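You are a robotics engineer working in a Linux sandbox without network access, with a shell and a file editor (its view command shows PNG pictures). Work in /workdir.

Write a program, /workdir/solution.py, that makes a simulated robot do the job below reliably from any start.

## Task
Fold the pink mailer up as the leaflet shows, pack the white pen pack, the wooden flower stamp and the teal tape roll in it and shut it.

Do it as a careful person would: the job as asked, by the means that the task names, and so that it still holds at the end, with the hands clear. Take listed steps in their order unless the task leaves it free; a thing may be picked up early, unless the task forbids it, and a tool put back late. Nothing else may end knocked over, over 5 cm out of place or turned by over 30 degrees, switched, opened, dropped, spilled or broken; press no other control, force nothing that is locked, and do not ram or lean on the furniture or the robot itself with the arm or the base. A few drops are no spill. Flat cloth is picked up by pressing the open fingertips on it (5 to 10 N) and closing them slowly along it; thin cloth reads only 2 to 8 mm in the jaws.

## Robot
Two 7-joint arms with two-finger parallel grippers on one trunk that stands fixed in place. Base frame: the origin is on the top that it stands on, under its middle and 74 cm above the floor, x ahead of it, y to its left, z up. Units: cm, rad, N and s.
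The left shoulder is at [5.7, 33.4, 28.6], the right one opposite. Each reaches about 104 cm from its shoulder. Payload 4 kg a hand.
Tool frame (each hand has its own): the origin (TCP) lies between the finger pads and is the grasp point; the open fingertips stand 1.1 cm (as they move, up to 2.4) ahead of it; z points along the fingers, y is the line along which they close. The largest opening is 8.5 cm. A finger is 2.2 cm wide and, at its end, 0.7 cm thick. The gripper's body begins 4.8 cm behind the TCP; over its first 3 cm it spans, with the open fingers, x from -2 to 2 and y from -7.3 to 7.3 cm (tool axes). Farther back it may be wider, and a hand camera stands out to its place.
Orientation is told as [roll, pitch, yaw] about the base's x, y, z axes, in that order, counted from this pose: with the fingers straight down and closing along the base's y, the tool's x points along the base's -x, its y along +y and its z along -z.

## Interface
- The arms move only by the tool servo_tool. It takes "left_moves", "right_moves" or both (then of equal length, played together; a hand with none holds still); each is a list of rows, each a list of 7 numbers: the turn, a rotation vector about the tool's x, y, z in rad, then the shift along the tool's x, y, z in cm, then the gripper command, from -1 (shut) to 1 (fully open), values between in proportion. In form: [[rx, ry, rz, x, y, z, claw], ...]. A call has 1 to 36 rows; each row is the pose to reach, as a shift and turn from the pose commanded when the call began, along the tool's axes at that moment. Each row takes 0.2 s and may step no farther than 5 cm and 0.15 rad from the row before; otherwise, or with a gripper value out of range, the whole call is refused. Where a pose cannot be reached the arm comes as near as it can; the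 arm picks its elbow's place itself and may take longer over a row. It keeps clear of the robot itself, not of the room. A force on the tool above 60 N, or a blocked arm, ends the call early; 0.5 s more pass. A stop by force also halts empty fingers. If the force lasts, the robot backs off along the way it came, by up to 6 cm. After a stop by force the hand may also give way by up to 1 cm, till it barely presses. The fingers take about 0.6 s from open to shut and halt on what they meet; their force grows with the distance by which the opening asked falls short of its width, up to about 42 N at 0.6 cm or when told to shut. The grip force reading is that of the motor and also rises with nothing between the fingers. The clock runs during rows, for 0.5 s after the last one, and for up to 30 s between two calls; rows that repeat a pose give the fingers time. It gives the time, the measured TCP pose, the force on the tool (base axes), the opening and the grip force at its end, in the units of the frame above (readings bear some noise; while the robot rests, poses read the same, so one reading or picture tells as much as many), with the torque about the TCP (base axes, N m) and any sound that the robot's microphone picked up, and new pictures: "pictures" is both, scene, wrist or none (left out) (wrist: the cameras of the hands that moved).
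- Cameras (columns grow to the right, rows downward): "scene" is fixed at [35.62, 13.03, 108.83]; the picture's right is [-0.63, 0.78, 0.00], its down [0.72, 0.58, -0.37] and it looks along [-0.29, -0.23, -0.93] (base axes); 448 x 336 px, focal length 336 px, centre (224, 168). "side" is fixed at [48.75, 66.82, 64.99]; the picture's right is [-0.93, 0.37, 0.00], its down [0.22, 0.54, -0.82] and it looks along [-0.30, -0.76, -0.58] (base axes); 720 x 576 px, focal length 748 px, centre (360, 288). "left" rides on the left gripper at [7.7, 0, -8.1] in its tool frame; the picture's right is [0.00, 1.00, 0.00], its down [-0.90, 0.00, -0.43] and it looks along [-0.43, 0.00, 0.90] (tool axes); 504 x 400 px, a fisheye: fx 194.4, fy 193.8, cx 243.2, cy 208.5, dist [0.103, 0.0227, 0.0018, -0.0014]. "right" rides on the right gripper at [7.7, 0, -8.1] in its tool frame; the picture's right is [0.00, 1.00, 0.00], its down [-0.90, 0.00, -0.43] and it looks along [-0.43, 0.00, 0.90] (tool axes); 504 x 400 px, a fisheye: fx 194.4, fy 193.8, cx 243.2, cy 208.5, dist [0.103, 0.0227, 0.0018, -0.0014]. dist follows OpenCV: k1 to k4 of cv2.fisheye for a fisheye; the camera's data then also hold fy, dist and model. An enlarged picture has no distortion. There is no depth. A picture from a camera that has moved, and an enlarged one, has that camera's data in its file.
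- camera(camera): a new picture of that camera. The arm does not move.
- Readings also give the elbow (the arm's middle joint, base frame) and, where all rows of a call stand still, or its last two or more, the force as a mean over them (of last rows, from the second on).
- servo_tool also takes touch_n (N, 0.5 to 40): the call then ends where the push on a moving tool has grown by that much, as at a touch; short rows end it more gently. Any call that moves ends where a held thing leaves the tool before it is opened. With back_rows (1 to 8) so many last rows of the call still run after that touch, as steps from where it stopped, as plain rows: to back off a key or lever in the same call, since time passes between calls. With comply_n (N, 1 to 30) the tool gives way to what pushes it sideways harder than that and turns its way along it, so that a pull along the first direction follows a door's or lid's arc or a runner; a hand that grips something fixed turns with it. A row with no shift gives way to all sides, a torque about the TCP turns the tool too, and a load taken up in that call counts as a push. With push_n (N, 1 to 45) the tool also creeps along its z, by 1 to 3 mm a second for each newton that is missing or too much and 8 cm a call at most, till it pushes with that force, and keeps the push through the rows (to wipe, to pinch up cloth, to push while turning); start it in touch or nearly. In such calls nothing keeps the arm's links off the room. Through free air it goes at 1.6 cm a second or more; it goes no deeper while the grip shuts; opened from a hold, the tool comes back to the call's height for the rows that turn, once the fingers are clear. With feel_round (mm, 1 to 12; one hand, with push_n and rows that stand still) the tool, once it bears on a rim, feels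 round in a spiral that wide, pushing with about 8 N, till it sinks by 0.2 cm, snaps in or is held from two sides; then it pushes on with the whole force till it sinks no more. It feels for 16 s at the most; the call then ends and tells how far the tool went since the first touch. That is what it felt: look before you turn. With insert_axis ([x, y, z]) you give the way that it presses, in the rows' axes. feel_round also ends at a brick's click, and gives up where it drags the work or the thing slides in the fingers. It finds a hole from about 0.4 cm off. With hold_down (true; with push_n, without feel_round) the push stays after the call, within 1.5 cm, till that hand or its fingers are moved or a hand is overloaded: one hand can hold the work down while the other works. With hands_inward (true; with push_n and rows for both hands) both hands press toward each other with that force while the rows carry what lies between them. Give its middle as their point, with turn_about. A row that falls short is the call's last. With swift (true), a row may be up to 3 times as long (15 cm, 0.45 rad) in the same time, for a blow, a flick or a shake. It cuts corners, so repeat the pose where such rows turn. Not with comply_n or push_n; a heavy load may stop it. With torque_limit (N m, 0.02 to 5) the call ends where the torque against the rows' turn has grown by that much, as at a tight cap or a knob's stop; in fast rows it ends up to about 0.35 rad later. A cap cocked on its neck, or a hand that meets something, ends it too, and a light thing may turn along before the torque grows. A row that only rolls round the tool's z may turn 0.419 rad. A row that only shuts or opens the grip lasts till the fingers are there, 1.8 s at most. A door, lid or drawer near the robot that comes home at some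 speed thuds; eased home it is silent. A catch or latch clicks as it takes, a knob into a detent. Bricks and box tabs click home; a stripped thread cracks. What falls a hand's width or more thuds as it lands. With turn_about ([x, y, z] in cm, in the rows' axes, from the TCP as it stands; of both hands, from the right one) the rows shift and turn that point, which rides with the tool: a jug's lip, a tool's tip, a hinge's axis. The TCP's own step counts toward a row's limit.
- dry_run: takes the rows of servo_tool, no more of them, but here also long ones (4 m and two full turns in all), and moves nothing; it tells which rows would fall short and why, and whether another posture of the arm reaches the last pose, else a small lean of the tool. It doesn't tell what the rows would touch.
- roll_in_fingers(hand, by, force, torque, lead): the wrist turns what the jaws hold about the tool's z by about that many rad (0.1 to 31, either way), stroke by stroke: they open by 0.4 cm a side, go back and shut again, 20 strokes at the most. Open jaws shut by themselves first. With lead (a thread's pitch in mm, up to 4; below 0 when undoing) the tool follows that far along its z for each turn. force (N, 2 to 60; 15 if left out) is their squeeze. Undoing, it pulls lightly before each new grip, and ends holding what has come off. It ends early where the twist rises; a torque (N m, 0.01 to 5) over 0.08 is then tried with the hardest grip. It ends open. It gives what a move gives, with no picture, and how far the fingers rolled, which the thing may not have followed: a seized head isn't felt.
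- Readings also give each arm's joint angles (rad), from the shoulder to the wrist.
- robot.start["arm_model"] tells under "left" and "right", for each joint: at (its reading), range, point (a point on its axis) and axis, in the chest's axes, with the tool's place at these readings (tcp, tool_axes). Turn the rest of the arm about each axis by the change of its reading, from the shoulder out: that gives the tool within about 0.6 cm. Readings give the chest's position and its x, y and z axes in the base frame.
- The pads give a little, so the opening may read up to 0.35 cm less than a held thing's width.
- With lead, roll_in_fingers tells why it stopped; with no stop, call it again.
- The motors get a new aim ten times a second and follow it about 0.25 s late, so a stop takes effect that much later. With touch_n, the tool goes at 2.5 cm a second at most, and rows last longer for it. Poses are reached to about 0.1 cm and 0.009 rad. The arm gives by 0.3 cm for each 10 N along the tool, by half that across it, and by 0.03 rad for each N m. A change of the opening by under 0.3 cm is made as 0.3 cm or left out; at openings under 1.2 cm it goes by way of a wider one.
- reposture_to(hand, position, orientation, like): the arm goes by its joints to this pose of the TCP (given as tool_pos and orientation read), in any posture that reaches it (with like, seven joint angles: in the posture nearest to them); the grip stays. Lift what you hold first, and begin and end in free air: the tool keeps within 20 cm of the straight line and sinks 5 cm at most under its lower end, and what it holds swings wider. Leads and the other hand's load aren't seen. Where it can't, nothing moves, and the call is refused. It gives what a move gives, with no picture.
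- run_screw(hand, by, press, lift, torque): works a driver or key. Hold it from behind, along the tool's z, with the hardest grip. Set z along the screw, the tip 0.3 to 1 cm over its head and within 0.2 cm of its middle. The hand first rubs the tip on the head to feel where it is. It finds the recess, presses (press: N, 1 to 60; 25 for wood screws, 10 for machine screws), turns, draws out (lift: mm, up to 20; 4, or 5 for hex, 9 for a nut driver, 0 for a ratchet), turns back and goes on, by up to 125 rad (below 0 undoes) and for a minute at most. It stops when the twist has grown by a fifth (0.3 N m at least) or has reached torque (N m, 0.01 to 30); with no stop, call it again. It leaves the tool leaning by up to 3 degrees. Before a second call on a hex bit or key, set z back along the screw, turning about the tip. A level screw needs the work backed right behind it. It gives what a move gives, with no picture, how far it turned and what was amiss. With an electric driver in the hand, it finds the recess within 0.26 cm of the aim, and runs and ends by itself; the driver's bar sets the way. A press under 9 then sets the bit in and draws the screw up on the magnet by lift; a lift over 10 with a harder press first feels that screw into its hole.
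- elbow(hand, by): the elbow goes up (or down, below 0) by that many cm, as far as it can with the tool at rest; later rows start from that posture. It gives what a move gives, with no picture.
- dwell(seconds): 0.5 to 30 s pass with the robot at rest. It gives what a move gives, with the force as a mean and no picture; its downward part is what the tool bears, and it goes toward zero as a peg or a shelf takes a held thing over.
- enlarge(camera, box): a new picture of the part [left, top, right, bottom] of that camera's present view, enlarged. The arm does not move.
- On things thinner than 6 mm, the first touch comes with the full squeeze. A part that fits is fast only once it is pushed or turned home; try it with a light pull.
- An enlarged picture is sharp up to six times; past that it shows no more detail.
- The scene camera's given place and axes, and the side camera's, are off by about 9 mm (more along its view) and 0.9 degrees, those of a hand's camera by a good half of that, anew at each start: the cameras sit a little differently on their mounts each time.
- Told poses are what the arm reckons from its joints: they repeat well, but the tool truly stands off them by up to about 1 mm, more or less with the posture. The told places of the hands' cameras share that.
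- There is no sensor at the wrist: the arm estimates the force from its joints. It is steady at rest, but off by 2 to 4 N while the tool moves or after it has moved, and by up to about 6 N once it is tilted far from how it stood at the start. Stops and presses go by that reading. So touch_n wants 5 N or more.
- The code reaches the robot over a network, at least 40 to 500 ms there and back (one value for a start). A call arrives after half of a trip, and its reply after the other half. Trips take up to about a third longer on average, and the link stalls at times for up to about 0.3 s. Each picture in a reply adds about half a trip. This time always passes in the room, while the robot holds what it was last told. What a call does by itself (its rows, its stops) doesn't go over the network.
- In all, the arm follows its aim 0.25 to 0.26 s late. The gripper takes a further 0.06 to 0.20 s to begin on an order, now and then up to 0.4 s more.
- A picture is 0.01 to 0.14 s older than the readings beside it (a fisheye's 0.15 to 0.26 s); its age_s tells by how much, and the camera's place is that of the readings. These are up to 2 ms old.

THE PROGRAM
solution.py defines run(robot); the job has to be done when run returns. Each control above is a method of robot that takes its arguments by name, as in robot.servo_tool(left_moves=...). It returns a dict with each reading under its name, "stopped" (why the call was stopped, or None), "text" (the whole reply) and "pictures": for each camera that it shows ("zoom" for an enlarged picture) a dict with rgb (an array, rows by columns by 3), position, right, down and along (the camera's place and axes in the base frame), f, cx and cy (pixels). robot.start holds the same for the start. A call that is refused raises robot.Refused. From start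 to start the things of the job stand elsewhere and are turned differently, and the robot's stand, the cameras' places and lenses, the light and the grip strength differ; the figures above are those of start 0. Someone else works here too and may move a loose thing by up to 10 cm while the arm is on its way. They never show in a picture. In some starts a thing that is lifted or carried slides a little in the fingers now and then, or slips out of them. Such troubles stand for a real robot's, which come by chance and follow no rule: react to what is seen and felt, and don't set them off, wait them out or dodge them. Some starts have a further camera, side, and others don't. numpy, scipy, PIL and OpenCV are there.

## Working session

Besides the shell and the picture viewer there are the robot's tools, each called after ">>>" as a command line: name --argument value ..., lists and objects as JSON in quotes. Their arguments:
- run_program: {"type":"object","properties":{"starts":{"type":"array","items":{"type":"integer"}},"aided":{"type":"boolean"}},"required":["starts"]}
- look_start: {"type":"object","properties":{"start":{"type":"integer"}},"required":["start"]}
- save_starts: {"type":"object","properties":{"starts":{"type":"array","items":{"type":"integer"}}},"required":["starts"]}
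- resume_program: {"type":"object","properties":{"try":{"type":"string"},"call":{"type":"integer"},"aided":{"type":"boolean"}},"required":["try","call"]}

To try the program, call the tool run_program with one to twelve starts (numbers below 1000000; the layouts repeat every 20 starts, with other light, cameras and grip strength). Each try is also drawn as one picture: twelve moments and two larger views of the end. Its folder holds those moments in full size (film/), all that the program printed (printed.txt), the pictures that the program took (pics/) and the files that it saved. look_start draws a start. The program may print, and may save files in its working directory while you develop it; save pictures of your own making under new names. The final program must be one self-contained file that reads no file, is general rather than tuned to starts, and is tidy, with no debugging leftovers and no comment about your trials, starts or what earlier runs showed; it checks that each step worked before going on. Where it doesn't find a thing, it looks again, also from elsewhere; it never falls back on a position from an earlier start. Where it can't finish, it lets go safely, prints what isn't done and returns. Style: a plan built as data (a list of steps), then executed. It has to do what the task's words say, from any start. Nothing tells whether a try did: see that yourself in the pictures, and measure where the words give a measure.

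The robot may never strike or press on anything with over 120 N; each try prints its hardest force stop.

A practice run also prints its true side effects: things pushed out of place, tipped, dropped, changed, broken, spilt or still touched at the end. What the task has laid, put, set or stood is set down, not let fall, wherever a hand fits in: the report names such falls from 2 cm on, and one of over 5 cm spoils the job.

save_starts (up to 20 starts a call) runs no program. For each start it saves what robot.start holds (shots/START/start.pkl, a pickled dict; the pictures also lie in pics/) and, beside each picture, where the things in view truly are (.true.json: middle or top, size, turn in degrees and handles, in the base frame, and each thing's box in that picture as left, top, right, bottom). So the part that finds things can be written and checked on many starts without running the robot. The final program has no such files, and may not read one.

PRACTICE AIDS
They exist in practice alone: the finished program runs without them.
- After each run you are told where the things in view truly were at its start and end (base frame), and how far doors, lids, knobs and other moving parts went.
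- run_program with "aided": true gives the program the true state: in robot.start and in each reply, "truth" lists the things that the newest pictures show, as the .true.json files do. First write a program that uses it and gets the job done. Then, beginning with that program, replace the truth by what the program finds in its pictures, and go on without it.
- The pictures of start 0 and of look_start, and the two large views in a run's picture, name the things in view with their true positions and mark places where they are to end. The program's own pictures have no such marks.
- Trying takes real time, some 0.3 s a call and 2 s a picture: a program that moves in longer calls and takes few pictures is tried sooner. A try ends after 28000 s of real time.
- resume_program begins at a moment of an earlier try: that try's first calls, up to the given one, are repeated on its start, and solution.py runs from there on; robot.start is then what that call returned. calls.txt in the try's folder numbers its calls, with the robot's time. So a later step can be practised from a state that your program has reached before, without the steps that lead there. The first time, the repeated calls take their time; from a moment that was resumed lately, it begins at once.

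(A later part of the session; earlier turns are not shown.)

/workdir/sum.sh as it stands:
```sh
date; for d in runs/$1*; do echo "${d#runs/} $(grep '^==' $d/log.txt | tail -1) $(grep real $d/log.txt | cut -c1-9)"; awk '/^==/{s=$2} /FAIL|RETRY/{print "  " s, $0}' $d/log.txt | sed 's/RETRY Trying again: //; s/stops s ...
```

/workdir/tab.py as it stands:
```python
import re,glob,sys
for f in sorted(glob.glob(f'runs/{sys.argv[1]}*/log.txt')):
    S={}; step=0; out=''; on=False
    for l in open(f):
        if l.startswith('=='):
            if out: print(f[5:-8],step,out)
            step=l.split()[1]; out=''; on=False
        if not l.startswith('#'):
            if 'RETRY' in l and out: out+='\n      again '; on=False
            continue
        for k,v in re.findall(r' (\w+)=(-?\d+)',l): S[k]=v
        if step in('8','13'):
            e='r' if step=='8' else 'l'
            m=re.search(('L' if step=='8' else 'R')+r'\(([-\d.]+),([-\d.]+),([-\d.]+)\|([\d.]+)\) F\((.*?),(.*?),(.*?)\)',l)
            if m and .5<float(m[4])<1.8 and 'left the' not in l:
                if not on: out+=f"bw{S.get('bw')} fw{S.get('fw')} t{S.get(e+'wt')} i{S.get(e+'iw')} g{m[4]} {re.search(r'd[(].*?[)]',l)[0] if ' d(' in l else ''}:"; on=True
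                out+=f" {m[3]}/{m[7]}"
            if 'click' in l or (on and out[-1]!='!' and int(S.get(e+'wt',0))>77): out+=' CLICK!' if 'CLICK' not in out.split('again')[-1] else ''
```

>>> run_program --starts '[311,312,313,314,315,316,317,318,319,320]' --aided true

```text
start 311: the program ran to its end; ended at 543 s after 334 calls; force stops 0; side effects: flower stamp is still touched; picture: runs/062_start311/film.png
truly, at the start (base frame, cm): pink mailer middle [20.1, -20.8, 0.2], turned 69.0 degrees; white pen pack middle [8.3, 15.1, 1.8], turned 96.0 degrees; pink mailer inside top [19.7, -20.7, 0.3], turned 69.0 degrees; wooden flower stamp middle [21.3, 14.5, 1.8], turned -174.0 degrees; teal tape roll middle [28.5, 18.9, 1.7], turned 96.0 degrees; pink mailer right front ear middle [32.2, -13.3, 0.2], turned to -0.0 degrees (shut 90.0, open 0.0); pink mailer front wall middle [28.3, -23.9, 0.2], turned to -0.0 degrees (shut 90.0, open 0.0); pink mailer right inner wall middle [27.5, -1.3, 0.2], turned to 0.0 degrees (shut 90.0, open 0.0); pink mailer left front ear middle [24.2, -34.4, 0.2], turned to -0.0 degrees (shut 90.0, open 0.0); pink mailer right outer wall middle [24.7, -8.7, 0.2], turned to -0.0 degrees (shut 90.0, open 0.0); pink mailer right wall top middle [26.1, -4.9, 0.2], turned to 0.0 degrees (shut 90.0, open 0.0); order board middle [16.3, 16.0, 0.5], turned 96.0 degrees
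truly, at the end (base frame, cm): pink mailer middle [20.6, -40.0, 0.2], turned 76.0 degrees; white pen pack middle [26.2, -23.3, 0.9], turned 166.0 degrees; pink mailer inside top [20.2, -39.9, 0.3], turned 76.0 degrees; wooden flower stamp middle [21.3, 14.5, 1.8], turned -173.0 degrees; teal tape roll middle [28.5, 18.9, 1.7], turned 96.0 degrees; order board middle [16.3, 16.0, 0.5], turned 96.0 degrees; yellow t-shirt middle [-13.7, 21.0, 2.2], its own corners (two of the hem, then the upper outer ends) [[-8.7, 23.3, 0.3], [-14.1, 20.4, 0.2], [-16.9, 27.2, 0.1], [-9.3, 9.5, 0.1]], the middle of its top edge [-18.2, 17.5, 0.2], 22% lying open; pink mailer right lid wing middle [18.2, -28.1, 12.4], turned to 0.2 degrees (shut 90.0, open 0.0)
truly, parts that move: pink mailer right front ear turns from 90 (shut) to 0 (open) degrees: -0 at the start, -0 to 158.1 on the way, 89.5 at the end; pink mailer front wall turns from 90 (shut) to 0 (open) degrees: -0 at the start, -5.8 to 90.6 on the way, 90.6 at the end; pink mailer right inner wall turns from 90 (shut) to 0 (open) degrees: 0 at the start, 0 to 109.9 on the way, 94 at the end; pink mailer left front ear turns from 90 (shut) to 0 (open) degrees: -0 at the start, -0.1 to 153.6 on the way, 89.5 at the end; pink mailer right outer wall turns from 90 (shut) to 0 (open) degrees: -0 at the start, -0 to 90.4 on the way, 89.6 at the end; pink mailer right wall top turns from 90 (shut) to 0 (open) degrees: 0 at the start, 0 to 95.1 on the way, 85.5 at the end; pink mailer left outer wall turns from 90 (shut) to 0 (open) degrees: -0 at the start, -0 to 90.3 on the way, 89.6 at the end; pink mailer left wall top turns from 90 (shut) to 0 (open) degrees: 0 at the start, 0 to 99.3 on the way, 91.5 at the end

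start 312: the program ran to its end; ended at 482 s after 284 calls; force stops 0; side effects: mailer front is still touched; picture: runs/062_start312/film.png
truly, at the start (base frame, cm): pink mailer middle [19.4, -5.6, 0.2], turned 23.0 degrees; white pen pack middle [58.1, 21.6, 1.8], turned -109.0 degrees; pink mailer inside top [19.2, -5.2, 0.3], turned 23.0 degrees; wooden flower stamp middle [46.7, 27.8, 1.8], turned -19.0 degrees; teal tape roll middle [38.3, 27.0, 1.7], turned -109.0 degrees; yellow t-shirt middle [26.4, 45.8, 2.2], its own corners (two of the hem, then the upper outer ends) [[31.6, 43.9, 0.3], [25.7, 45.6, 0.2], [28.4, 52.4, 0.1], [21.4, 34.5, 0.1]], the middle of its top edge [20.7, 46.5, 0.2], 22% lying open; order board middle [50.5, 24.3, 0.5], turned -109.0 degrees; pink mailer right wall top middle [35.0, 1.1, 0.2], turned to 0.0 degrees (shut 90.0, open 0.0); pink mailer right front ear middle [33.1, -9.1, 0.2], turned to -0.0 degrees (shut 90.0, open 0.0); pink mailer right inner wall middle [38.5, 2.6, 0.2], turned to 0.0 degrees (shut 90.0, open 0.0); pink mailer right outer wall middle [31.3, -0.5, 0.2], turned to -0.0 degrees (shut 90.0, open 0.0); pink mailer right back ear middle [26.3, 6.8, 0.2], turned to 0.0 degrees (shut 90.0, open 0.0); pink mailer front wall middle [22.8, -13.7, 0.2], turned to -0.0 degrees (shut 90.0, open 0.0); pink mailer back wall middle [15.9, 2.5, 0.2], turned to -0.0 degrees (shut 90.0, open 0.0); pink mailer right lid wing middle [22.5, 14.6, 0.2], turned to 0.0 degrees (shut 90.0, open 0.0); pink mailer left front ear middle [12.4, -18.0, 0.2], turned to -0.0 degrees (shut 90.0, open 0.0)
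truly, at the end (base frame, cm): pink mailer middle [27.5, -19.8, 0.2], turned 78.0 degrees; white pen pack middle [58.1, 21.6, 1.8], turned -109.0 degrees; pink mailer inside top [27.1, -19.7, 0.3], turned 78.0 degrees; wooden flower stamp middle [46.7, 27.8, 1.8], turned -19.0 degrees; teal tape roll middle [38.3, 27.0, 1.7], turned -109.0 degrees; pink mailer right lid wing middle [24.6, -8.0, 12.3], turned to -1.3 degrees (shut 90.0, open 0.0); pink mailer right wall top middle [29.4, -10.9, 7.4], turned to 93.7 degrees (shut 90.0, open 0.0); pink mailer left front ear middle [30.1, -31.9, 3.7], turned to -0.1 degrees (shut 90.0, open 0.0); pink mailer front wall middle [32.5, -20.9, 3.8], turned to 90.1 degrees (shut 90.0, open 0.0); pink mailer right inner wall middle [29.3, -11.3, 3.9], turned to 85.7 degrees (shut 90.0, open 0.0); pink mailer right outer wall middle [29.5, -10.6, 3.8], turned to 89.6 degrees (shut 90.0, open 0.0); pink mailer lid middle [22.3, -18.6, 12.5], turned to 0.6 degrees (shut 90.0, open 0.0); pink mailer right front ear middle [32.2, -11.6, 3.7], turned to 89.5 degrees (shut 90.0, open 0.0); pink mailer left outer wall middle [24.7, -32.5, 0.2], turned to 0.3 degrees (shut 90.0, open 0.0); pink mailer left back ear middle [19.5, -29.5, 3.6], turned to -12.3 degrees (shut 90.0, open 0.0); pink mailer back wall middle [22.4, -18.6, 3.8], turned to 89.3 degrees (shut 90.0, open 0.0)
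truly, parts that move: pink mailer right wall top turns from 90 (shut) to 0 (open) degrees: 0 at the start, -0.1 to 94.8 on the way, 93.7 at the end; pink mailer right front ear turns from 90 (shut) to 0 (open) degrees: -0 at the start, -0 to 154.5 on the way, 89.5 at the end; pink mailer right inner wall turns from 90 (shut) to 0 (open) degrees: 0 at the start, 0 to 109.5 on the way, 85.7 at the end; pink mailer right outer wall turns from 90 (shut) to 0 (open) degrees: -0 at the start, -0.1 to 90.3 on the way, 89.6 at the end; pink mailer right back ear turns from 90 (shut) to 0 (open) degrees: 0 at the start, -28.1 to 156.5 on the way, 89.5 at the end; pink mailer front wall turns from 90 (shut) to 0 (open) degrees: -0 at the start, -7.6 to 91 on the way, 90.1 at the end; pink mailer back wall turns from 90 (shut) to 0 (open) degrees: -0 at the start, -0 to 147.4 on the way, 89.3 at the end; pink mailer right lid wing turns from 90 (shut) to 0 (open) degrees: 0 at the start, -1.4 to 0.3 on the way, -1.3 at the end

start 313: the program ran to its end; ended at 559 s after 458 calls; force stops 0; side effects: none; picture: runs/062_start313/film.png
truly, at the start (base frame, cm): pink mailer middle [20.3, -19.9, 0.2], turned 94.0 degrees; white pen pack middle [7.0, 14.7, 1.8], turned 90.0 degrees; pink mailer inside top [19.9, -19.9, 0.3], turned 94.0 degrees; wooden flower stamp middle [19.8, 12.7, 1.8], turned 180.0 degrees; teal tape roll middle [27.5, 16.2, 1.7], turned 90.0 degrees; pink mailer right front ear middle [28.2, -8.1, 0.2], turned to -0.0 degrees (shut 90.0, open 0.0); pink mailer left front ear middle [29.6, -30.6, 0.2], turned to -0.0 degrees (shut 90.0, open 0.0); pink mailer right inner wall middle [19.0, 1.0, 0.2], turned to 0.0 degrees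 (shut 90.0, open 0.0); pink mailer front wall middle [29.0, -19.3, 0.2], turned to -0.0 degrees (shut 90.0, open 0.0); pink mailer right wall top middle [19.2, -2.9, 0.2], turned to 0.0 degrees (shut 90.0, open 0.0); pink mailer right outer wall middle [19.5, -6.9, 0.2], turned to -0.0 degrees (shut 90.0, open 0.0); order board middle [15.0, 14.7, 0.5], turned 90.0 degrees; pink mailer left outer wall middle [21.1, -32.9, 0.2], turned to -0.0 degrees (shut 90.0, open 0.0); pink mailer left wall top middle [21.4, -36.8, 0.2], turned to 0.0 degrees (shut 90.0, open 0.0); pink mailer left inner wall middle [21.6, -40.7, 0.2], turned to 0.0 degrees (shut 90.0, open 0.0)
truly, at the end (base frame, cm): pink mailer middle [25.8, -7.7, 0.2], turned 103.0 degrees; white pen pack middle [27.1, -7.3, 1.2], turned 12.0 degrees; pink mailer inside top [25.4, -7.8, 0.3], turned 103.0 degrees; wooden flower stamp middle [22.2, -5.3, 1.2], turned -168.0 degrees; teal tape roll middle [24.0, -12.0, 1.9], turned 84.0 degrees; pink mailer right wall top middle [23.8, 1.1, 7.5], turned to 84.4 degrees (shut 90.0, open 0.0); pink mailer right front ear middle [26.6, 1.7, 3.7], turned to 89.5 degrees (shut 90.0, open 0.0); pink mailer right lid wing middle [23.8, 0.3, 4.6], turned to 89.3 degrees (shut 90.0, open 0.0); pink mailer right outer wall middle [23.7, 1.4, 3.8], turned to 89.6 degrees (shut 90.0, open 0.0); pink mailer right inner wall middle [23.9, 0.7, 4.0], turned to 95.0 degrees (shut 90.0, open 0.0); pink mailer right back ear middle [21.1, 0.4, 3.6], turned to 89.5 degrees (shut 90.0, open 0.0); pink mailer lid middle [25.8, -7.7, 7.3], turned to 91.0 degrees (shut 90.0, open 0.0); pink mailer left wall top middle [27.9, -16.5, 7.4], turned to 93.8 degrees (shut 90.0, open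 0.0); pink mailer front wall middle [30.9, -6.5, 3.8], turned to 89.3 degrees (shut 90.0, open 0.0); pink mailer tuck flap middle [30.6, -6.6, 3.8], turned to 88.7 degrees (shut 90.0, open 0.0); pink mailer left front ear middle [30.7, -15.8, 3.7], turned to 89.5 degrees (shut 90.0, open 0.0)
truly, parts that move: pink mailer right front ear turns from 90 (shut) to 0 (open) degrees: -0 at the start, -0 to 158.6 on the way, 89.5 at the end; pink mailer left front ear turns from 90 (shut) to 0 (open) degrees: -0 at the start, -0.1 to 155.9 on the way, 89.5 at the end; pink mailer right inner wall turns from 90 (shut) to 0 (open) degrees: 0 at the start, 0 to 110.5 on the way, 95 at the end; pink mailer front wall turns from 90 (shut) to 0 (open) degrees: -0 at the start, -7.1 to 90.4 on the way, 89.3 at the end; pink mailer right wall top turns from 90 (shut) to 0 (open) degrees: 0 at the start, 0 to 95 on the way, 84.4 at the end; pink mailer right outer wall turns from 90 (shut) to 0 (open) degrees: -0 at the start, -0 to 90.4 on the way, 89.6 at the end; pink mailer left outer wall turns from 90 (shut) to 0 (open) degrees: -0 at the start, -0 to 90.3 on the way, 89.6 at the end; pink mailer left wall top turns from 90 (shut) to 0 (open) degrees: 0 at the start, 0 to 98.3 on the way, 93.8 at the end

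start 314: the program ran to its end; ended at 430 s after 284 calls; force stops 0; side effects: mailer front is still touched; picture: runs/062_start314/film.png
truly, at the start (base frame, cm): pink mailer middle [25.5, -20.0, 0.2], turned 112.0 degrees; white pen pack middle [7.4, 19.3, 1.8], turned 80.0 degrees; pink mailer inside top [25.1, -20.1, 0.3], turned 112.0 degrees; wooden flower stamp middle [19.7, 15.2, 1.8], turned 170.0 degrees; teal tape roll middle [27.9, 17.4, 1.7], turned 80.0 degrees; pink mailer left front ear middle [37.7, -27.1, 0.2], turned to -0.0 degrees (shut 90.0, open 0.0); pink mailer right front ear middle [29.2, -6.3, 0.2], turned to -0.0 degrees (shut 90.0, open 0.0); pink mailer front wall middle [33.6, -16.7, 0.2], turned to -0.0 degrees (shut 90.0, open 0.0); pink mailer left outer wall middle [30.4, -32.0, 0.2], turned to -0.0 degrees (shut 90.0, open 0.0); pink mailer left wall top middle [31.9, -35.7, 0.2], turned to 0.0 degrees (shut 90.0, open 0.0); order board middle [15.3, 18.0, 0.5], turned 80.0 degrees; pink mailer left inner wall middle [33.4, -39.3, 0.2], turned to 0.0 degrees (shut 90.0, open 0.0); pink mailer right inner wall middle [17.5, -0.7, 0.2], turned to 0.0 degrees (shut 90.0, open 0.0); pink mailer right wall top middle [19.0, -4.3, 0.2], turned to 0.0 degrees (shut 90.0, open 0.0); pink mailer right outer wall middle [20.5, -8.0, 0.2], turned to -0.0 degrees (shut 90.0, open 0.0); pink mailer left back ear middle [21.7, -33.7, 0.2], turned to 0.0 degrees (shut 90.0, open 0.0)
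truly, at the end (base frame, cm): pink mailer middle [27.6, -19.7, 0.2], turned 78.0 degrees; white pen pack middle [7.4, 19.3, 1.8], turned 80.0 degrees; pink mailer inside top [27.2, -19.6, 0.3], turned 78.0 degrees; wooden flower stamp middle [19.7, 15.2, 1.8], turned 170.0 degrees; teal tape roll middle [27.9, 17.4, 1.7], turned 80.0 degrees; pink mailer right lid wing middle [24.8, -8.0, 12.4], turned to 0.2 degrees (shut 90.0, open 0.0); pink mailer right wall top middle [29.5, -10.9, 7.5], turned to 93.6 degrees (shut 90.0, open 0.0); pink mailer left front ear middle [30.2, -31.8, 3.7], turned to -0.0 degrees (shut 90.0, open 0.0); pink mailer front wall middle [32.6, -20.8, 3.8], turned to 90.2 degrees (shut 90.0, open 0.0); pink mailer right inner wall middle [29.5, -11.3, 3.9], turned to 85.8 degrees (shut 90.0, open 0.0); pink mailer right outer wall middle [29.6, -10.6, 3.8], turned to 89.6 degrees (shut 90.0, open 0.0); pink mailer right front ear middle [32.3, -11.5, 3.7], turned to 89.5 degrees (shut 90.0, open 0.0); pink mailer lid middle [22.5, -18.6, 12.4], turned to 0.1 degrees (shut 90.0, open 0.0); pink mailer left outer wall middle [24.8, -32.4, 0.2], turned to 0.4 degrees (shut 90.0, open 0.0); pink mailer left back ear middle [19.6, -29.5, 3.6], turned to -13.7 degrees (shut 90.0, open 0.0); pink mailer back wall middle [22.6, -18.6, 3.8], turned to 89.6 degrees (shut 90.0, open 0.0)
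truly, parts that move: pink mailer left front ear turns from 90 (shut) to 0 (open) degrees: -0 at the start, -0.1 to -0 on the way, -0 at the end; pink mailer right front ear turns from 90 (shut) to 0 (open) degrees: -0 at the start, -0 to 157.4 on the way, 89.5 at the end; pink mailer front wall turns from 90 (shut) to 0 (open) degrees: -0 at the start, -6.5 to 90.9 on the way, 90.2 at the end; pink mailer left outer wall turns from 90 (shut) to 0 (open) degrees: -0 at the start, -0 to 3 on the way, 0.4 at the end; pink mailer left wall top turns from 90 (shut) to 0 (open) degrees: 0 at the start, 0 to 4 on the way, 1 at the end; pink mailer left inner wall turns from 90 (shut) to 0 (open) degrees: 0 at the start, 0 to 0 on the way, -0 at the end; pink mailer right inner wall turns from 90 (shut) to 0 (open) degrees: 0 at the start, 0 to 109.5 on the way, 85.8 at the end; pink mailer right wall top turns from 90 (shut) to 0 (open) degrees: 0 at the start, 0 to 93.8 on the way, 93.6 at the end

start 315: the program ran to its end; ended at 595 s after 447 calls; force stops 0; side effects: none; picture: runs/062_start315/film.png
truly, at the start (base frame, cm): pink mailer middle [24.4, -12.3, 0.2], turned 27.0 degrees; white pen pack middle [39.1, 27.5, 1.8], turned 50.0 degrees; pink mailer inside top [24.2, -11.9, 0.3], turned 27.0 degrees; wooden flower stamp middle [47.7, 17.8, 1.8], turned 140.0 degrees; teal tape roll middle [55.8, 15.6, 1.7], turned 50.0 degrees; pink mailer right inner wall middle [43.0, -2.9, 0.2], turned to 0.0 degrees (shut 90.0, open 0.0); pink mailer right wall top middle [39.5, -4.6, 0.2], turned to 0.0 degrees (shut 90.0, open 0.0); pink mailer right front ear middle [38.3, -14.9, 0.2], turned to -0.0 degrees (shut 90.0, open 0.0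); pink mailer right outer wall middle [36.0, -6.4, 0.2], turned to -0.0 degrees (shut 90.0, open 0.0); pink mailer right back ear middle [30.5, 0.5, 0.2], turned to 0.0 degrees (shut 90.0, open 0.0); order board middle [45.2, 22.4, 0.5], turned 50.0 degrees; pink mailer front wall middle [28.3, -20.1, 0.2], turned to -0.0 degrees (shut 90.0, open 0.0); pink mailer back wall middle [20.4, -4.4, 0.2], turned to -0.0 degrees (shut 90.0, open 0.0); pink mailer right lid wing middle [26.2, 8.1, 0.2], turned to 0.0 degrees (shut 90.0, open 0.0); yellow t-shirt middle [26.4, 45.8, 2.2], its own corners (two of the hem, then the upper outer ends) [[31.6, 43.9, 0.3], [25.7, 45.6, 0.2], [28.4, 52.4, 0.1], [21.4, 34.5, 0.1]], the middle of its top edge [20.7, 46.5, 0.2], 22% lying open; pink mailer lid middle [16.5, 3.3, 0.2], turned to -0.0 degrees (shut 90.0, open 0.0)
truly, at the end (base frame, cm): pink mailer middle [26.1, -8.0, 0.2], turned 104.0 degrees; white pen pack middle [27.5, -7.7, 1.2], turned 17.0 degrees; wooden flower stamp middle [22.3, -5.3, 1.2], turned -166.0 degrees; teal tape roll middle [24.2, -11.8, 1.1], turned 36.0 degrees; pink mailer right wall top middle [24.0, 0.8, 7.5], turned to 84.1 degrees (shut 90.0, open 0.0); pink mailer right front ear middle [26.8, 1.4, 3.7], turned to 89.5 degrees (shut 90.0, open 0.0); pink mailer right lid wing middle [24.0, 0.0, 4.6], turned to 89.2 degrees (shut 90.0, open 0.0); pink mailer right outer wall middle [23.9, 1.1, 3.8], turned to 89.7 degrees (shut 90.0, open 0.0); pink mailer right inner wall middle [24.1, 0.4, 4.0], turned to 95.3 degrees (shut 90.0, open 0.0); pink mailer right back ear middle [21.3, 0.1, 3.6], turned to 89.5 degrees (shut 90.0, open 0.0); pink mailer left wall top middle [28.2, -16.8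, 7.4], turned to 91.0 degrees (shut 90.0, open 0.0); pink mailer lid middle [26.1, -8.0, 7.3], turned to 90.9 degrees (shut 90.0, open 0.0); pink mailer front wall middle [31.2, -6.8, 3.8], turned to 89.3 degrees (shut 90.0, open 0.0); pink mailer tuck flap middle [30.9, -6.8, 3.8], turned to 88.8 degrees (shut 90.0, open 0.0); pink mailer left front ear middle [31.1, -16.1, 3.7], turned to 89.5 degrees (shut 90.0, open 0.0); pink mailer left outer wall middle [28.3, -17.1, 3.8], turned to 89.6 degrees (shut 90.0, open 0.0)
truly, parts that move: pink mailer right inner wall turns from 90 (shut) to 0 (open) degrees: 0 at the start, 0 to 108.6 on the way, 95.3 at the end; pink mailer right wall top turns from 90 (shut) to 0 (open) degrees: 0 at the start, 0 to 90.2 on the way, 84.1 at the end; pink mailer right front ear turns from 90 (shut) to 0 (open) degrees: -0 at the start, -0 to 156.5 on the way, 89.5 at the end; pink mailer right outer wall turns from 90 (shut) to 0 (open) degrees: -0 at the start, -0 to 90.3 on the way, 89.7 at the end; pink mailer right back ear turns from 90 (shut) to 0 (open) degrees: 0 at the start, -28.3 to 155 on the way, 89.5 at the end; pink mailer front wall turns from 90 (shut) to 0 (open) degrees: -0 at the start, -7 to 90.3 on the way, 89.3 at the end; pink mailer back wall turns from 90 (shut) to 0 (open) degrees: -0 at the start, -0 to 147.4 on the way, 91 at the end; pink mailer right lid wing turns from 90 (shut) to 0 (open) degrees: 0 at the start, 0 to 152.4 on the way, 89.2 at the end

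start 316: the program ran to its end; ended at 615 s after 450 calls; force stops 0; side effects: flower stamp is still touched; picture: runs/062_start316/film.png
truly, at the start (base frame, cm): pink mailer middle [21.1, -22.3, 0.2], turned 106.0 degrees; white pen pack middle [8.0, 18.4, 1.8], turned 89.0 degrees; pink mailer inside top [20.7, -22.4, 0.3], turned 106.0 degrees; wooden flower stamp middle [20.8, 16.1, 1.8], turned 179.0 degrees; teal tape roll middle [28.6, 19.4, 1.7], turned 89.0 degrees; pink mailer left front ear middle [32.6, -30.7, 0.2], turned to -0.0 degrees (shut 90.0, open 0.0); pink mailer front wall middle [29.5, -19.8, 0.2], turned to -0.0 degrees (shut 90.0, open 0.0); order board middle [16.0, 18.2, 0.5], turned 89.0 degrees; pink mailer right front ear middle [26.2, -9.1, 0.2], turned to -0.0 degrees (shut 90.0, open 0.0); pink mailer left outer wall middle [24.8, -34.8, 0.2], turned to -0.0 degrees (shut 90.0, open 0.0); pink mailer left wall top middle [25.9, -38.6, 0.2], turned to 0.0 degrees (shut 90.0, open 0.0); pink mailer left inner wall middle [27.0, -42.3, 0.2], turned to 0.0 degrees (shut 90.0, open 0.0); pink mailer right inner wall middle [15.2, -2.3, 0.2], turned to 0.0 degrees (shut 90.0, open 0.0); pink mailer right wall top middle [16.3, -6.0, 0.2], turned to 0.0 degrees (shut 90.0, open 0.0); pink mailer right outer wall middle [17.4, -9.8, 0.2], turned to -0.0 degrees (shut 90.0, open 0.0); pink mailer left back ear middle [16.0, -35.6, 0.2], turned to 0.0 degrees (shut 90.0, open 0.0)
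truly, at the end (base frame, cm): pink mailer middle [26.4, -10.7, 0.2], turned 96.0 degrees; white pen pack middle [27.8, -10.5, 1.2], turned 11.0 degrees; pink mailer inside top [26.0, -10.7, 0.3], turned 96.0 degrees; wooden flower stamp middle [20.7, 16.5, 1.8], turned 180.0 degrees; teal tape roll middle [28.6, 19.4, 1.7], turned 89.0 degrees; order board middle [16.0, 18.2, 0.5], turned 89.0 degrees; pink mailer right outer wall middle [25.5, -1.4, 3.8], turned to 89.6 degrees (shut 90.0, open 0.0); pink mailer right lid wing middle [19.8, -0.4, 12.3], turned to 0.2 degrees (shut 90.0, open 0.0); pink mailer right inner wall middle [25.6, -2.1, 3.9], turned to 93.1 degrees (shut 90.0, open 0.0); pink mailer right wall top middle [25.6, -1.7, 7.5], turned to 86.3 degrees (shut 90.0, open 0.0); pink mailer back wall middle [21.3, -11.2, 3.8], turned to 89.1 degrees (shut 90.0, open 0.0); pink mailer front wall middle [31.6, -10.2, 3.8], turned to 90.1 degrees (shut 90.0, open 0.0); pink mailer lid middle [20.9, -11.2, 12.4], turned to -3.1 degrees (shut 90.0, open 0.0); pink mailer tuck flap middle [20.3, -11.3, 20.7], turned to -0.3 degrees (shut 90.0, open 0.0); yellow t-shirt middle [-13.7, 21.0, 2.2], its own corners (two of the hem, then the upper outer ends) [[-8.7, 23.3, 0.3], [-14.1, 20.4, 0.2], [-16.9, 27.2, 0.1], [-9.3, 9.5, 0.1]], the middle of its top edge [-18.2, 17.5, 0.2], 22% lying open; pink mailer left inner wall middle [27.3, -19.3, 3.9], turned to 89.6 degrees (shut 90.0, open 0.0)
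truly, parts that move: pink mailer left front ear turns from 90 (shut) to 0 (open) degrees: -0 at the start, -0.1 to 157.7 on the way, 89.5 at the end; pink mailer front wall turns from 90 (shut) to 0 (open) degrees: -0 at the start, -7.1 to 90.7 on the way, 90.1 at the end; pink mailer right front ear turns from 90 (shut) to 0 (open) degrees: -0 at the start, -0 to 159.3 on the way, 89.5 at the end; pink mailer left outer wall turns from 90 (shut) to 0 (open) degrees: -0 at the start, -0 to 90.3 on the way, 89.6 at the end; pink mailer left wall top turns from 90 (shut) to 0 (open) degrees: 0 at the start, -0.1 to 99.2 on the way, 89.8 at the end; pink mailer left inner wall turns from 90 (shut) to 0 (open) degrees: 0 at the start, 0 to 109.3 on the way, 89.6 at the end; pink mailer right inner wall turns from 90 (shut) to 0 (open) degrees: 0 at the start, 0 to 110.1 on the way, 93.1 at the end; pink mailer right wall top turns from 90 (shut) to 0 (open) degrees: 0 at the start, 0 to 97.6 on the way, 86.3 at the end

start 317: the program ran to its end; ended at 801 s after 532 calls; force stops 0; side effects: none; picture: runs/062_start317/film.png
truly, at the start (base frame, cm): pink mailer middle [24.4, -18.8, 0.2], turned 120.0 degrees; white pen pack middle [7.4, 19.0, 1.8], turned 85.0 degrees; pink mailer inside top [24.0, -19.0, 0.3], turned 120.0 degrees; wooden flower stamp middle [19.9, 15.8, 1.8], turned 175.0 degrees; teal tape roll middle [27.9, 18.6, 1.7], turned 85.0 degrees; pink mailer left front ear middle [37.5, -24.2, 0.2], turned to -0.0 degrees (shut 90.0, open 0.0); pink mailer front wall middle [32.0, -14.4, 0.2], turned to -0.0 degrees (shut 90.0, open 0.0); pink mailer left outer wall middle [30.8, -30.0, 0.2], turned to -0.0 degrees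 (shut 90.0, open 0.0); pink mailer left wall top middle [32.8, -33.5, 0.2], turned to 0.0 degrees (shut 90.0, open 0.0); pink mailer left inner wall middle [34.7, -36.9, 0.2], turned to 0.0 degrees (shut 90.0, open 0.0); pink mailer right front ear middle [26.3, -4.7, 0.2], turned to -0.0 degrees (shut 90.0, open 0.0); order board middle [15.4, 18.3, 0.5], turned 85.0 degrees; pink mailer left back ear middle [22.5, -32.8, 0.2], turned to 0.0 degrees (shut 90.0, open 0.0); pink mailer back wall middle [16.7, -23.1, 0.2], turned to -0.0 degrees (shut 90.0, open 0.0); pink mailer right outer wall middle [17.9, -7.5, 0.2], turned to -0.0 degrees (shut 90.0, open 0.0); pink mailer right wall top middle [15.9, -4.0, 0.2], turned to 0.0 degrees (shut 90.0, open 0.0)
truly, at the end (base frame, cm): pink mailer middle [26.1, -7.9, 0.2], turned 104.0 degrees; white pen pack middle [27.6, -7.8, 1.2], turned 18.0 degrees; pink mailer inside top [25.7, -8.0, 0.3], turned 104.0 degrees; wooden flower stamp middle [22.3, -5.4, 1.2], turned -166.0 degrees; teal tape roll middle [24.3, -11.9, 1.1], turned 82.0 degrees; pink mailer right wall top middle [23.9, 0.9, 7.5], turned to 86.1 degrees (shut 90.0, open 0.0); pink mailer right front ear middle [26.7, 1.6, 3.7], turned to 89.5 degrees (shut 90.0, open 0.0); pink mailer right lid wing middle [23.9, 0.1, 4.6], turned to 89.2 degrees (shut 90.0, open 0.0); pink mailer right outer wall middle [23.8, 1.2, 3.8], turned to 89.6 degrees (shut 90.0, open 0.0); pink mailer right inner wall middle [24.0, 0.5, 3.9], turned to 93.4 degrees (shut 90.0, open 0.0); pink mailer right back ear middle [21.1, 0.2, 3.6], turned to 89.5 degrees (shut 90.0, open 0.0); pink mailer left wall top middle [28.3, -16.6, 7.5], turned to 90.4 degrees (shut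 90.0, open 0.0); pink mailer lid middle [26.0, -7.9, 7.3], turned to 90.6 degrees (shut 90.0, open 0.0); pink mailer tuck flap middle [30.8, -6.7, 3.9], turned to 89.1 degrees (shut 90.0, open 0.0); pink mailer front wall middle [31.1, -6.6, 3.8], turned to 89.3 degrees (shut 90.0, open 0.0); pink mailer left front ear middle [31.1, -15.9, 3.7], turned to 89.8 degrees (shut 90.0, open 0.0)
truly, parts that move: pink mailer left front ear turns from 90 (shut) to 0 (open) degrees: -0 at the start, -0.1 to 156.8 on the way, 89.8 at the end; pink mailer front wall turns from 90 (shut) to 0 (open) degrees: -0 at the start, -5.8 to 90.6 on the way, 89.3 at the end; pink mailer left outer wall turns from 90 (shut) to 0 (open) degrees: -0 at the start, -0 to 90.4 on the way, 89.6 at the end; pink mailer left wall top turns from 90 (shut) to 0 (open) degrees: 0 at the start, 0 to 99.2 on the way, 90.4 at the end; pink mailer left inner wall turns from 90 (shut) to 0 (open) degrees: 0 at the start, 0 to 109.7 on the way, 89.1 at the end; pink mailer right front ear turns from 90 (shut) to 0 (open) degrees: -0 at the start, -0 to 158.9 on the way, 89.5 at the end; pink mailer left back ear turns from 90 (shut) to 0 (open) degrees: 0 at the start, -34.5 to 163 on the way, 90 at the end; pink mailer back wall turns from 90 (shut) to 0 (open) degrees: -0 at the start, -0 to 148.8 on the way, 91 at the end

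start 318: the program ran to its end; ended at 570 s after 446 calls; force stops 0; side effects: none; picture: runs/062_start318/film.png
truly, at the start (base frame, cm): pink mailer middle [19.2, -3.5, 0.2], turned 39.0 degrees; white pen pack middle [54.0, 21.0, 1.8], turned -121.0 degrees; pink mailer inside top [18.9, -3.2, 0.3], turned 39.0 degrees; wooden flower stamp middle [44.1, 29.3, 1.8], turned -31.0 degrees; teal tape roll middle [35.7, 30.3, 1.7], turned -121.0 degrees; pink mailer right front ear middle [33.4, -3.1, 0.2], turned to -0.0 degrees (shut 90.0, open 0.0); yellow t-shirt middle [26.4, 45.8, 2.2], its own corners (two of the hem, then the upper outer ends) [[31.6, 43.9, 0.3], [25.7, 45.6, 0.2], [28.4, 52.4, 0.1], [21.4, 34.5, 0.1]], the middle of its top edge [20.7, 46.5, 0.2], 22% lying open; pink mailer right wall top middle [32.4, 7.2, 0.2], turned to 0.0 degrees (shut 90.0, open 0.0); pink mailer right outer wall middle [29.3, 4.7, 0.2], turned to -0.0 degrees (shut 90.0, open 0.0); pink mailer right inner wall middle [35.4, 9.7, 0.2], turned to 0.0 degrees (shut 90.0, open 0.0); order board middle [47.2, 25.1, 0.5], turned -121.0 degrees; pink mailer front wall middle [24.7, -10.3, 0.2], turned to -0.0 degrees (shut 90.0, open 0.0); pink mailer right back ear middle [22.5, 10.3, 0.2], turned to 0.0 degrees (shut 90.0, open 0.0); pink mailer back wall middle [13.6, 3.4, 0.2], turned to -0.0 degrees (shut 90.0, open 0.0); pink mailer left front ear middle [15.9, -17.3, 0.2], turned to -0.0 degrees (shut 90.0, open 0.0); pink mailer right lid wing middle [16.7, 16.9, 0.2], turned to 0.0 degrees (shut 90.0, open 0.0)
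truly, at the end (base frame, cm): pink mailer middle [26.1, -8.0, 0.2], turned 103.0 degrees; white pen pack middle [27.7, -8.2, 1.2], turned -164.0 degrees; pink mailer inside top [25.7, -8.1, 0.3], turned 103.0 degrees; wooden flower stamp middle [22.6, -5.2, 2.0], turned 15.0 degrees; teal tape roll middle [24.3, -12.2, 1.1], turned -141.0 degrees; pink mailer right wall top middle [24.0, 0.8, 7.5], turned to 84.1 degrees (shut 90.0, open 0.0); pink mailer right front ear middle [26.8, 1.5, 3.7], turned to 89.5 degrees (shut 90.0, open 0.0); pink mailer right lid wing middle [23.9, 0.0, 4.6], turned to 89.2 degrees (shut 90.0, open 0.0); pink mailer right outer wall middle [23.9, 1.1, 3.8], turned to 89.7 degrees (shut 90.0, open 0.0); pink mailer right inner wall middle [24.1, 0.4, 4.0], turned to 95.3 degrees (shut 90.0, open 0.0); pink mailer right back ear middle [21.3, 0.1, 3.6], turned to 89.5 degrees (shut 90.0, open 0.0); pink mailer left wall top middle [28.2, -16.7, 7.4], turned to 91.2 degrees (shut 90.0, open 0.0); pink mailer lid middle [26.0, -8.0, 7.3], turned to 91.0 degrees (shut 90.0, open 0.0); pink mailer front wall middle [31.1, -6.8, 3.8], turned to 89.4 degrees (shut 90.0, open 0.0); pink mailer tuck flap middle [30.8, -6.8, 3.8], turned to 88.7 degrees (shut 90.0, open 0.0); pink mailer left front ear middle [31.0, -16.0, 3.7], turned to 89.9 degrees (shut 90.0, open 0.0)
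truly, parts that move: pink mailer right front ear turns from 90 (shut) to 0 (open) degrees: -0 at the start, -0 to 157.4 on the way, 89.5 at the end; pink mailer right wall top turns from 90 (shut) to 0 (open) degrees: 0 at the start, 0 to 92.8 on the way, 84.1 at the end; pink mailer right outer wall turns from 90 (shut) to 0 (open) degrees: -0 at the start, -0.1 to 90.4 on the way, 89.7 at the end; pink mailer right inner wall turns from 90 (shut) to 0 (open) degrees: 0 at the start, 0 to 109.6 on the way, 95.3 at the end; pink mailer front wall turns from 90 (shut) to 0 (open) degrees: -0 at the start, -7.3 to 90.4 on the way, 89.4 at the end; pink mailer right back ear turns from 90 (shut) to 0 (open) degrees: 0 at the start, -30.6 to 154.7 on the way, 89.5 at the end; pink mailer back wall turns from 90 (shut) to 0 (open) degrees: -0 at the start, -0 to 147.9 on the way, 91 at the end; pink mailer left front ear turns from 90 (shut) to 0 (open) degrees: -0 at the start, -0 to 159.6 on the way, 89.9 at the end

start 319: the program ran to its end; ended at 850 s after 576 calls; force stops 0; side effects: none; picture: runs/062_start319/film.png
truly, at the start (base frame, cm): pink mailer middle [21.8, -19.2, 0.2], turned 99.0 degrees; white pen pack middle [7.5, 14.8, 1.8], turned 89.0 degrees; pink mailer inside top [21.4, -19.2, 0.3], turned 99.0 degrees; wooden flower stamp middle [20.2, 12.6, 1.8], turned 179.0 degrees; teal tape roll middle [28.0, 15.9, 1.7], turned 89.0 degrees; pink mailer left front ear middle [32.1, -28.9, 0.2], turned to -0.0 degrees (shut 90.0, open 0.0); pink mailer front wall middle [30.4, -17.8, 0.2], turned to -0.0 degrees (shut 90.0, open 0.0); pink mailer right front ear middle [28.5, -6.7, 0.2], turned to -0.0 degrees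 (shut 90.0, open 0.0); order board middle [15.5, 14.7, 0.5], turned 89.0 degrees; pink mailer left outer wall middle [23.9, -32.0, 0.2], turned to -0.0 degrees (shut 90.0, open 0.0); pink mailer left wall top middle [24.5, -35.9, 0.2], turned to 0.0 degrees (shut 90.0, open 0.0); pink mailer right inner wall middle [18.5, 1.4, 0.2], turned to 0.0 degrees (shut 90.0, open 0.0); pink mailer left inner wall middle [25.1, -39.8, 0.2], turned to 0.0 degrees (shut 90.0, open 0.0); pink mailer right wall top middle [19.1, -2.4, 0.2], turned to 0.0 degrees (shut 90.0, open 0.0); pink mailer right outer wall middle [19.7, -6.3, 0.2], turned to -0.0 degrees (shut 90.0, open 0.0); pink mailer left back ear middle [15.0, -31.7, 0.2], turned to 0.0 degrees (shut 90.0, open 0.0)
truly, at the end (base frame, cm): pink mailer middle [26.1, -8.0, 0.2], turned 104.0 degrees; white pen pack middle [27.6, -7.8, 1.2], turned 17.0 degrees; wooden flower stamp middle [22.4, -5.5, 1.2], turned -165.0 degrees; teal tape roll middle [24.2, -12.0, 1.1], turned 81.0 degrees; pink mailer right wall top middle [23.9, 0.8, 7.5], turned to 85.2 degrees (shut 90.0, open 0.0); pink mailer right front ear middle [26.7, 1.5, 3.7], turned to 89.5 degrees (shut 90.0, open 0.0); pink mailer right lid wing middle [23.9, 0.0, 4.6], turned to 89.2 degrees (shut 90.0, open 0.0); pink mailer right outer wall middle [23.8, 1.1, 3.8], turned to 89.6 degrees (shut 90.0, open 0.0); pink mailer right inner wall middle [24.0, 0.4, 4.0], turned to 94.3 degrees (shut 90.0, open 0.0); pink mailer right back ear middle [21.2, 0.1, 3.6], turned to 89.5 degrees (shut 90.0, open 0.0); pink mailer left wall top middle [28.3, -16.7, 7.5], turned to 89.7 degrees (shut 90.0, open 0.0); pink mailer lid middle [26.1, -8.0, 7.3],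 turned to 90.7 degrees (shut 90.0, open 0.0); pink mailer front wall middle [31.1, -6.7, 3.8], turned to 89.3 degrees (shut 90.0, open 0.0); pink mailer tuck flap middle [30.8, -6.8, 3.8], turned to 88.9 degrees (shut 90.0, open 0.0); pink mailer left front ear middle [31.1, -16.0, 3.7], turned to 89.8 degrees (shut 90.0, open 0.0); pink mailer left outer wall middle [28.3, -17.0, 3.8], turned to 89.6 degrees (shut 90.0, open 0.0)
truly, parts that move: pink mailer left front ear turns from 90 (shut) to 0 (open) degrees: -0 at the start, -0.1 to 157.4 on the way, 89.8 at the end; pink mailer front wall turns from 90 (shut) to 0 (open) degrees: -0 at the start, -7.3 to 90.7 on the way, 89.3 at the end; pink mailer right front ear turns from 90 (shut) to 0 (open) degrees: -0 at the start, -0 to 157.7 on the way, 89.5 at the end; pink mailer left outer wall turns from 90 (shut) to 0 (open) degrees: -0 at the start, -0 to 90.4 on the way, 89.6 at the end; pink mailer left wall top turns from 90 (shut) to 0 (open) degrees: 0 at the start, 0 to 99.1 on the way, 89.7 at the end; pink mailer right inner wall turns from 90 (shut) to 0 (open) degrees: 0 at the start, 0 to 109.8 on the way, 94.3 at the end; pink mailer left inner wall turns from 90 (shut) to 0 (open) degrees: 0 at the start, 0 to 109.9 on the way, 89.8 at the end; pink mailer right wall top turns from 90 (shut) to 0 (open) degrees: 0 at the start, 0 to 95.6 on the way, 85.2 at the end

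start 320: the program ran to its end; ended at 569 s after 454 calls; force stops 0; side effects: none; picture: runs/062_start320/film.png
truly, at the start (base frame, cm): pink mailer middle [10.1, -16.1, 0.2], turned 94.0 degrees; white pen pack middle [5.1, 19.5, 1.8], turned 92.0 degrees; pink mailer inside top [9.7, -16.2, 0.3], turned 94.0 degrees; wooden flower stamp middle [18.0, 17.9, 1.8], turned -178.0 degrees; teal tape roll middle [25.5, 21.7, 1.7], turned 92.0 degrees; pink mailer front wall middle [18.8, -15.5, 0.2], turned to -0.0 degrees (shut 90.0, open 0.0); pink mailer right front ear middle [17.9, -4.3, 0.2], turned to -0.0 degrees (shut 90.0, open 0.0); pink mailer left front ear middle [19.5, -26.8, 0.2], turned to -0.0 degrees (shut 90.0, open 0.0); order board middle [13.1, 19.7, 0.5], turned 92.0 degrees
truly, at the end (base frame, cm): pink mailer middle [26.1, -7.9, 0.2], turned 103.0 degrees; white pen pack middle [27.5, -7.7, 1.2], turned -162.0 degrees; pink mailer inside top [25.7, -8.0, 0.3], turned 103.0 degrees; pink mailer right wall top middle [24.0, 0.9, 7.5], turned to 87.4 degrees (shut 90.0, open 0.0); pink mailer right front ear middle [26.8, 1.6, 3.7], turned to 89.5 degrees (shut 90.0, open 0.0); pink mailer right lid wing middle [23.9, 0.1, 4.6], turned to 89.2 degrees (shut 90.0, open 0.0); pink mailer right outer wall middle [23.9, 1.2, 3.8], turned to 89.6 degrees (shut 90.0, open 0.0); pink mailer right inner wall middle [24.1, 0.5, 3.9], turned to 92.1 degrees (shut 90.0, open 0.0); pink mailer lid middle [26.0, -7.9, 7.3], turned to 91.0 degrees (shut 90.0, open 0.0); pink mailer left wall top middle [28.2, -16.7, 7.4], turned to 94.1 degrees (shut 90.0, open 0.0); pink mailer front wall middle [31.1, -6.7, 3.8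], turned to 89.3 degrees (shut 90.0, open 0.0); pink mailer tuck flap middle [30.8, -6.7, 3.8], turned to 88.7 degrees (shut 90.0, open 0.0); pink mailer left front ear middle [31.0, -16.0, 3.7], turned to 89.5 degrees (shut 90.0, open 0.0); pink mailer left outer wall middle [28.2, -17.0, 3.8], turned to 89.6 degrees (shut 90.0, open 0.0); pink mailer left lid wing middle [27.8, -15.9, 4.6], turned to 89.2 degrees (shut 90.0, open 0.0); pink mailer left inner wall middle [28.1, -16.3, 3.8], turned to 85.3 degrees (shut 90.0, open 0.0)
truly, parts that move: pink mailer front wall turns from 90 (shut) to 0 (open) degrees: -0 at the start, -7.3 to 90.4 on the way, 89.3 at the end; pink mailer right front ear turns from 90 (shut) to 0 (open) degrees: -0 at the start, -0 to 158.1 on the way, 89.5 at the end; pink mailer left front ear turns from 90 (shut) to 0 (open) degrees: -0 at the start, -0.1 to 158.8 on the way, 89.5 at the end; pink mailer left outer wall turns from 90 (shut) to 0 (open) degrees: -0 at the start, -0 to 90.4 on the way, 89.6 at the end; pink mailer left wall top turns from 90 (shut) to 0 (open) degrees: 0 at the start, 0 to 99.3 on the way, 94.1 at the end; pink mailer left inner wall turns from 90 (shut) to 0 (open) degrees: 0 at the start, 0 to 109.8 on the way, 85.3 at the end; pink mailer left back ear turns from 90 (shut) to 0 (open) degrees: 0 at the start, -34.5 to 163.3 on the way, 89.5 at the end; pink mailer back wall turns from 90 (shut) to 0 (open) degrees: -0 at the start, -0.1 to 148.8 on the way, 91 at the end
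```

```bash
cd /workdir && sh sum.sh 062; python3 tab.py 062; grep -h INBOX runs/062*/log.txt | cut -c1-90
```

```text
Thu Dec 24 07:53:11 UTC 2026
062_start311 == 16 pack the wooden flower stamp #279 470s real 1349
  16 out of reach | right hand out of reach, approached as far as the arm can: row 3 (row 3: joint 4 at its en
  16 reposture_to was refused: it found no way there; nothing moved | left hand out of reach, approached as fa
  16 reposture_to was refused: it found no way there; nothing moved | left hand out of reach, approached as fa
  16 FAIL Failed('reposture_to was refused: it found no way there; nothing moved')
062_start312 == 8 roll the first side wall over its ears #136 253s real 1207
  8 the wall's tab is not home | left joints allow a turn about the tool's z of: [4.538, -2.793]
  8 the wall's tab is not home | left joints allow a turn about the tool's z of: [4.712, -2.967]
  8 the wall's tab is not home | left joints allow a turn about the tool's z of: [1.571, -5.236]
  8 FAIL Failed("the wall's tab is not home")
062_start313 == END 458 real 1575
062_start314 == 8 roll the first side wall over its ears #138 221s real 1197
  8 the wall's tab is not home | left joints allow a turn about the tool's z of: [4.538, -2.793]
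  8 the wall's tab is not home | left joints allow a turn about the tool's z of: [4.538, -2.967]
  8 the wall's tab is not home | left joints allow a turn about the tool's z of: [4.538, -2.967]
  8 FAIL Failed("the wall's tab is not home")
062_start315 == END 447 real 1664
062_start316 == 16 pack the wooden flower stamp #353 522s real 1482
  15 the white pen pack is not where it was | right joints allow a turn about the tool's z of: [2.094, -5.236]
  15 the white pen pack is not where it was | right joints allow a turn about the tool's z of: [5.236, -2.094]
  16 the wooden flower stamp is not where it was | left joints allow a turn about the tool's z of: [5.236, -3.
  16 the wooden flower stamp is not where it was | left joints allow a turn about the tool's z of: [5.236, -3.
  16 the wooden flower stamp is not where it was | right joints allow a turn about the tool's z of: [2.618, -5
  16 FAIL Failed('reposture_to was refused: it found no way there; nothing moved')
062_start317 == END 532 real 2037
  15 the white pen pack is not in the fingers | right joints allow a turn about the tool's z of: [5.061, -2.26
062_start318 == END 446 real 1637
062_start319 == END 576 real 2097
  15 the white pen pack is not where it was | right joints allow a turn about the tool's z of: [5.236, -2.269]
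  15 the white pen pack is not in the fingers | right joints allow a turn about the tool's z of: [5.236, -2.26
062_start320 == END 454 real 1621
062_start311 8 bw84 fw90 t69 i109 g1.1 d(-0.0,-0.0,0|1): 2.6/-1 1.5/6 CLICK! 1.4/5 1.3/11
062_start311 13 bw89 fw90 t71 i109 g0.9 d(0.1,-0.1,-0|1): 2.7/-3 CLICK! 1.4/6 1.3/15
062_start313 8 bw84 fw90 t69 i109 g1.1 d(-0.0,0.1,1|1): 2.6/-4 1.6/7 1.6/7 1.6/16 1.6/2 1.4/19 CLICK! 1.3/10
062_start313 13 bw89 fw90 t69 i110 g1.0 d(0.1,0.1,-0|1): 2.7/-2 1.5/14 1.5/11 1.5/21 1.5/3 CLICK! 1.4/28 1.3/16
062_start315 8 bw83 fw90 t72 i108 g1.0 d(0.1,0.0,-0|1): 2.7/-0 1.4/7 CLICK! 1.3/13
062_start315 13 bw89 fw90 t69 i109 g1.1 d(-0.0,0.3,-1|0): 2.7/-1 CLICK! 1.4/7 1.2/15
062_start316 8 bw85 fw91 t69 i109 g1.1 d(0.1,0.1,-0|2): 2.6/-4 1.6/9 1.6/7 1.6/15 1.6/0 1.4/18 CLICK! 1.3/9
062_start316 13 bw89 fw90 t69 i109 g1.1 d(0.0,0.0,-0|1): 2.7/-2 CLICK! 1.3/5 1.3/13
062_start317 8 bw85 fw90 t69 i110 g1.0 d(0.2,-0.2,1|1): 2.6/-5 1.5/4 CLICK! 1.3/8
062_start317 13 bw89 fw90 t70 i110 g1.0 d(0.1,-0.1,-1|0): 2.7/-2 1.6/12 CLICK! 1.3/13
062_start318 8 bw84 fw90 t70 i110 g1.0 d(0.1,0.0,-0|1): 2.6/-3 1.6/8 CLICK! 1.3/9
062_start318 13 bw89 fw90 t69 i109 g1.1 d(-0.0,0.6,-2|1): 2.7/2 CLICK! 1.4/7 1.3/16
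062_start319 8 bw84 fw90 t69 i110 g1.1 d(0.0,0.1,-0|1): 2.6/-3 1.6/8 1.6/8 1.6/14 1.6/0 CLICK! 1.4/18 1.3/9
062_start319 13 bw89 fw90 t69 i109 g1.1 d(-0.0,0.2,-0|1): 2.7/-4 1.5/5 1.5/6 1.5/15 1.5/-2 1.3/21 CLICK! 1.2/10
062_start320 8 bw84 fw90 t71 i109 g1.0 d(-0.1,0.1,0|1): 2.6/-2 CLICK! 1.4/7 1.3/11
062_start320 13 bw89 fw90 t69 i110 g1.0 d(-0.0,-0.1,-0|1): 2.7/0 1.6/11 1.5/12 1.5/20 1.5/1 1.3/24 CLICK! 1.2/15
  INBOX pen seen [0.15 0.03 0.03]
  INBOX pen seen [ 0.15 -1.22  0.31] pen[ 0.16 -1.13  0.35] a-2 t0
  INBOX flower seen [3.2  2.87 0.32] flower[3.08 2.95 0.3 ] a0 t0
  INBOX tape seen [-3.81  2.62  0.38] tape[-3.69  2.77  1.2 ] a73 t27
  INBOX pen seen [ 0.01 -1.33  0.3 ] pen[-0.02 -1.2   0.35] a4 t0
  INBOX flower seen [3.32 2.66 0.45] flower[3.23 3.09 0.3 ] a-1 t0
  INBOX tape seen [-3.17  2.68  0.23] tape[-3.33  2.85  0.3 ] a22 t0
  INBOX pen seen [ 0.1  -1.41  0.19] pen[ 0.06 -1.41  0.35] a5 t0
  INBOX pen seen [-0.36 -1.5   0.17] pen[-0.24 -1.28  0.35] a5 t0
  INBOX flower seen [2.99 2.72 0.71] flower[3.13 3.1  0.3 ] a0 t0
  INBOX tape seen [-3.61  2.49  0.28] tape[-3.55  2.68  0.3 ] a67 t0
  INBOX pen seen [-0.74 -1.49  0.27] pen[-0.76 -1.43  0.35] a3 t0
  INBOX flower seen [3.3  2.85 0.3 ] flower[3.03 2.89 1.1 ] a-0 t30
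  INBOX tape seen [-3.62  2.75  0.26] tape[-3.62  2.81  1.1 ] a29 t24
  INBOX pen seen [-0.24 -1.25  0.01] pen[-0.24 -1.28  0.35] a4 t0
  INBOX flower seen [3.32 2.77 0.38] flower[3.24 2.97 0.3 ] a1 t0
  INBOX tape seen [-3.46  2.71  0.22] tape[-3.52  2.8   0.3 ] a67 t0
  INBOX pen seen [-0.11 -1.29  0.33] pen[-0.24 -1.38  0.35] a4 t0
  INBOX flower seen [3.   2.97 0.31] flower[3.11 2.9  1.1 ] a0 t33
  INBOX tape seen [-3.35  2.58  0.34] tape[-3.34  2.75  0.3 ] a75 t0
```

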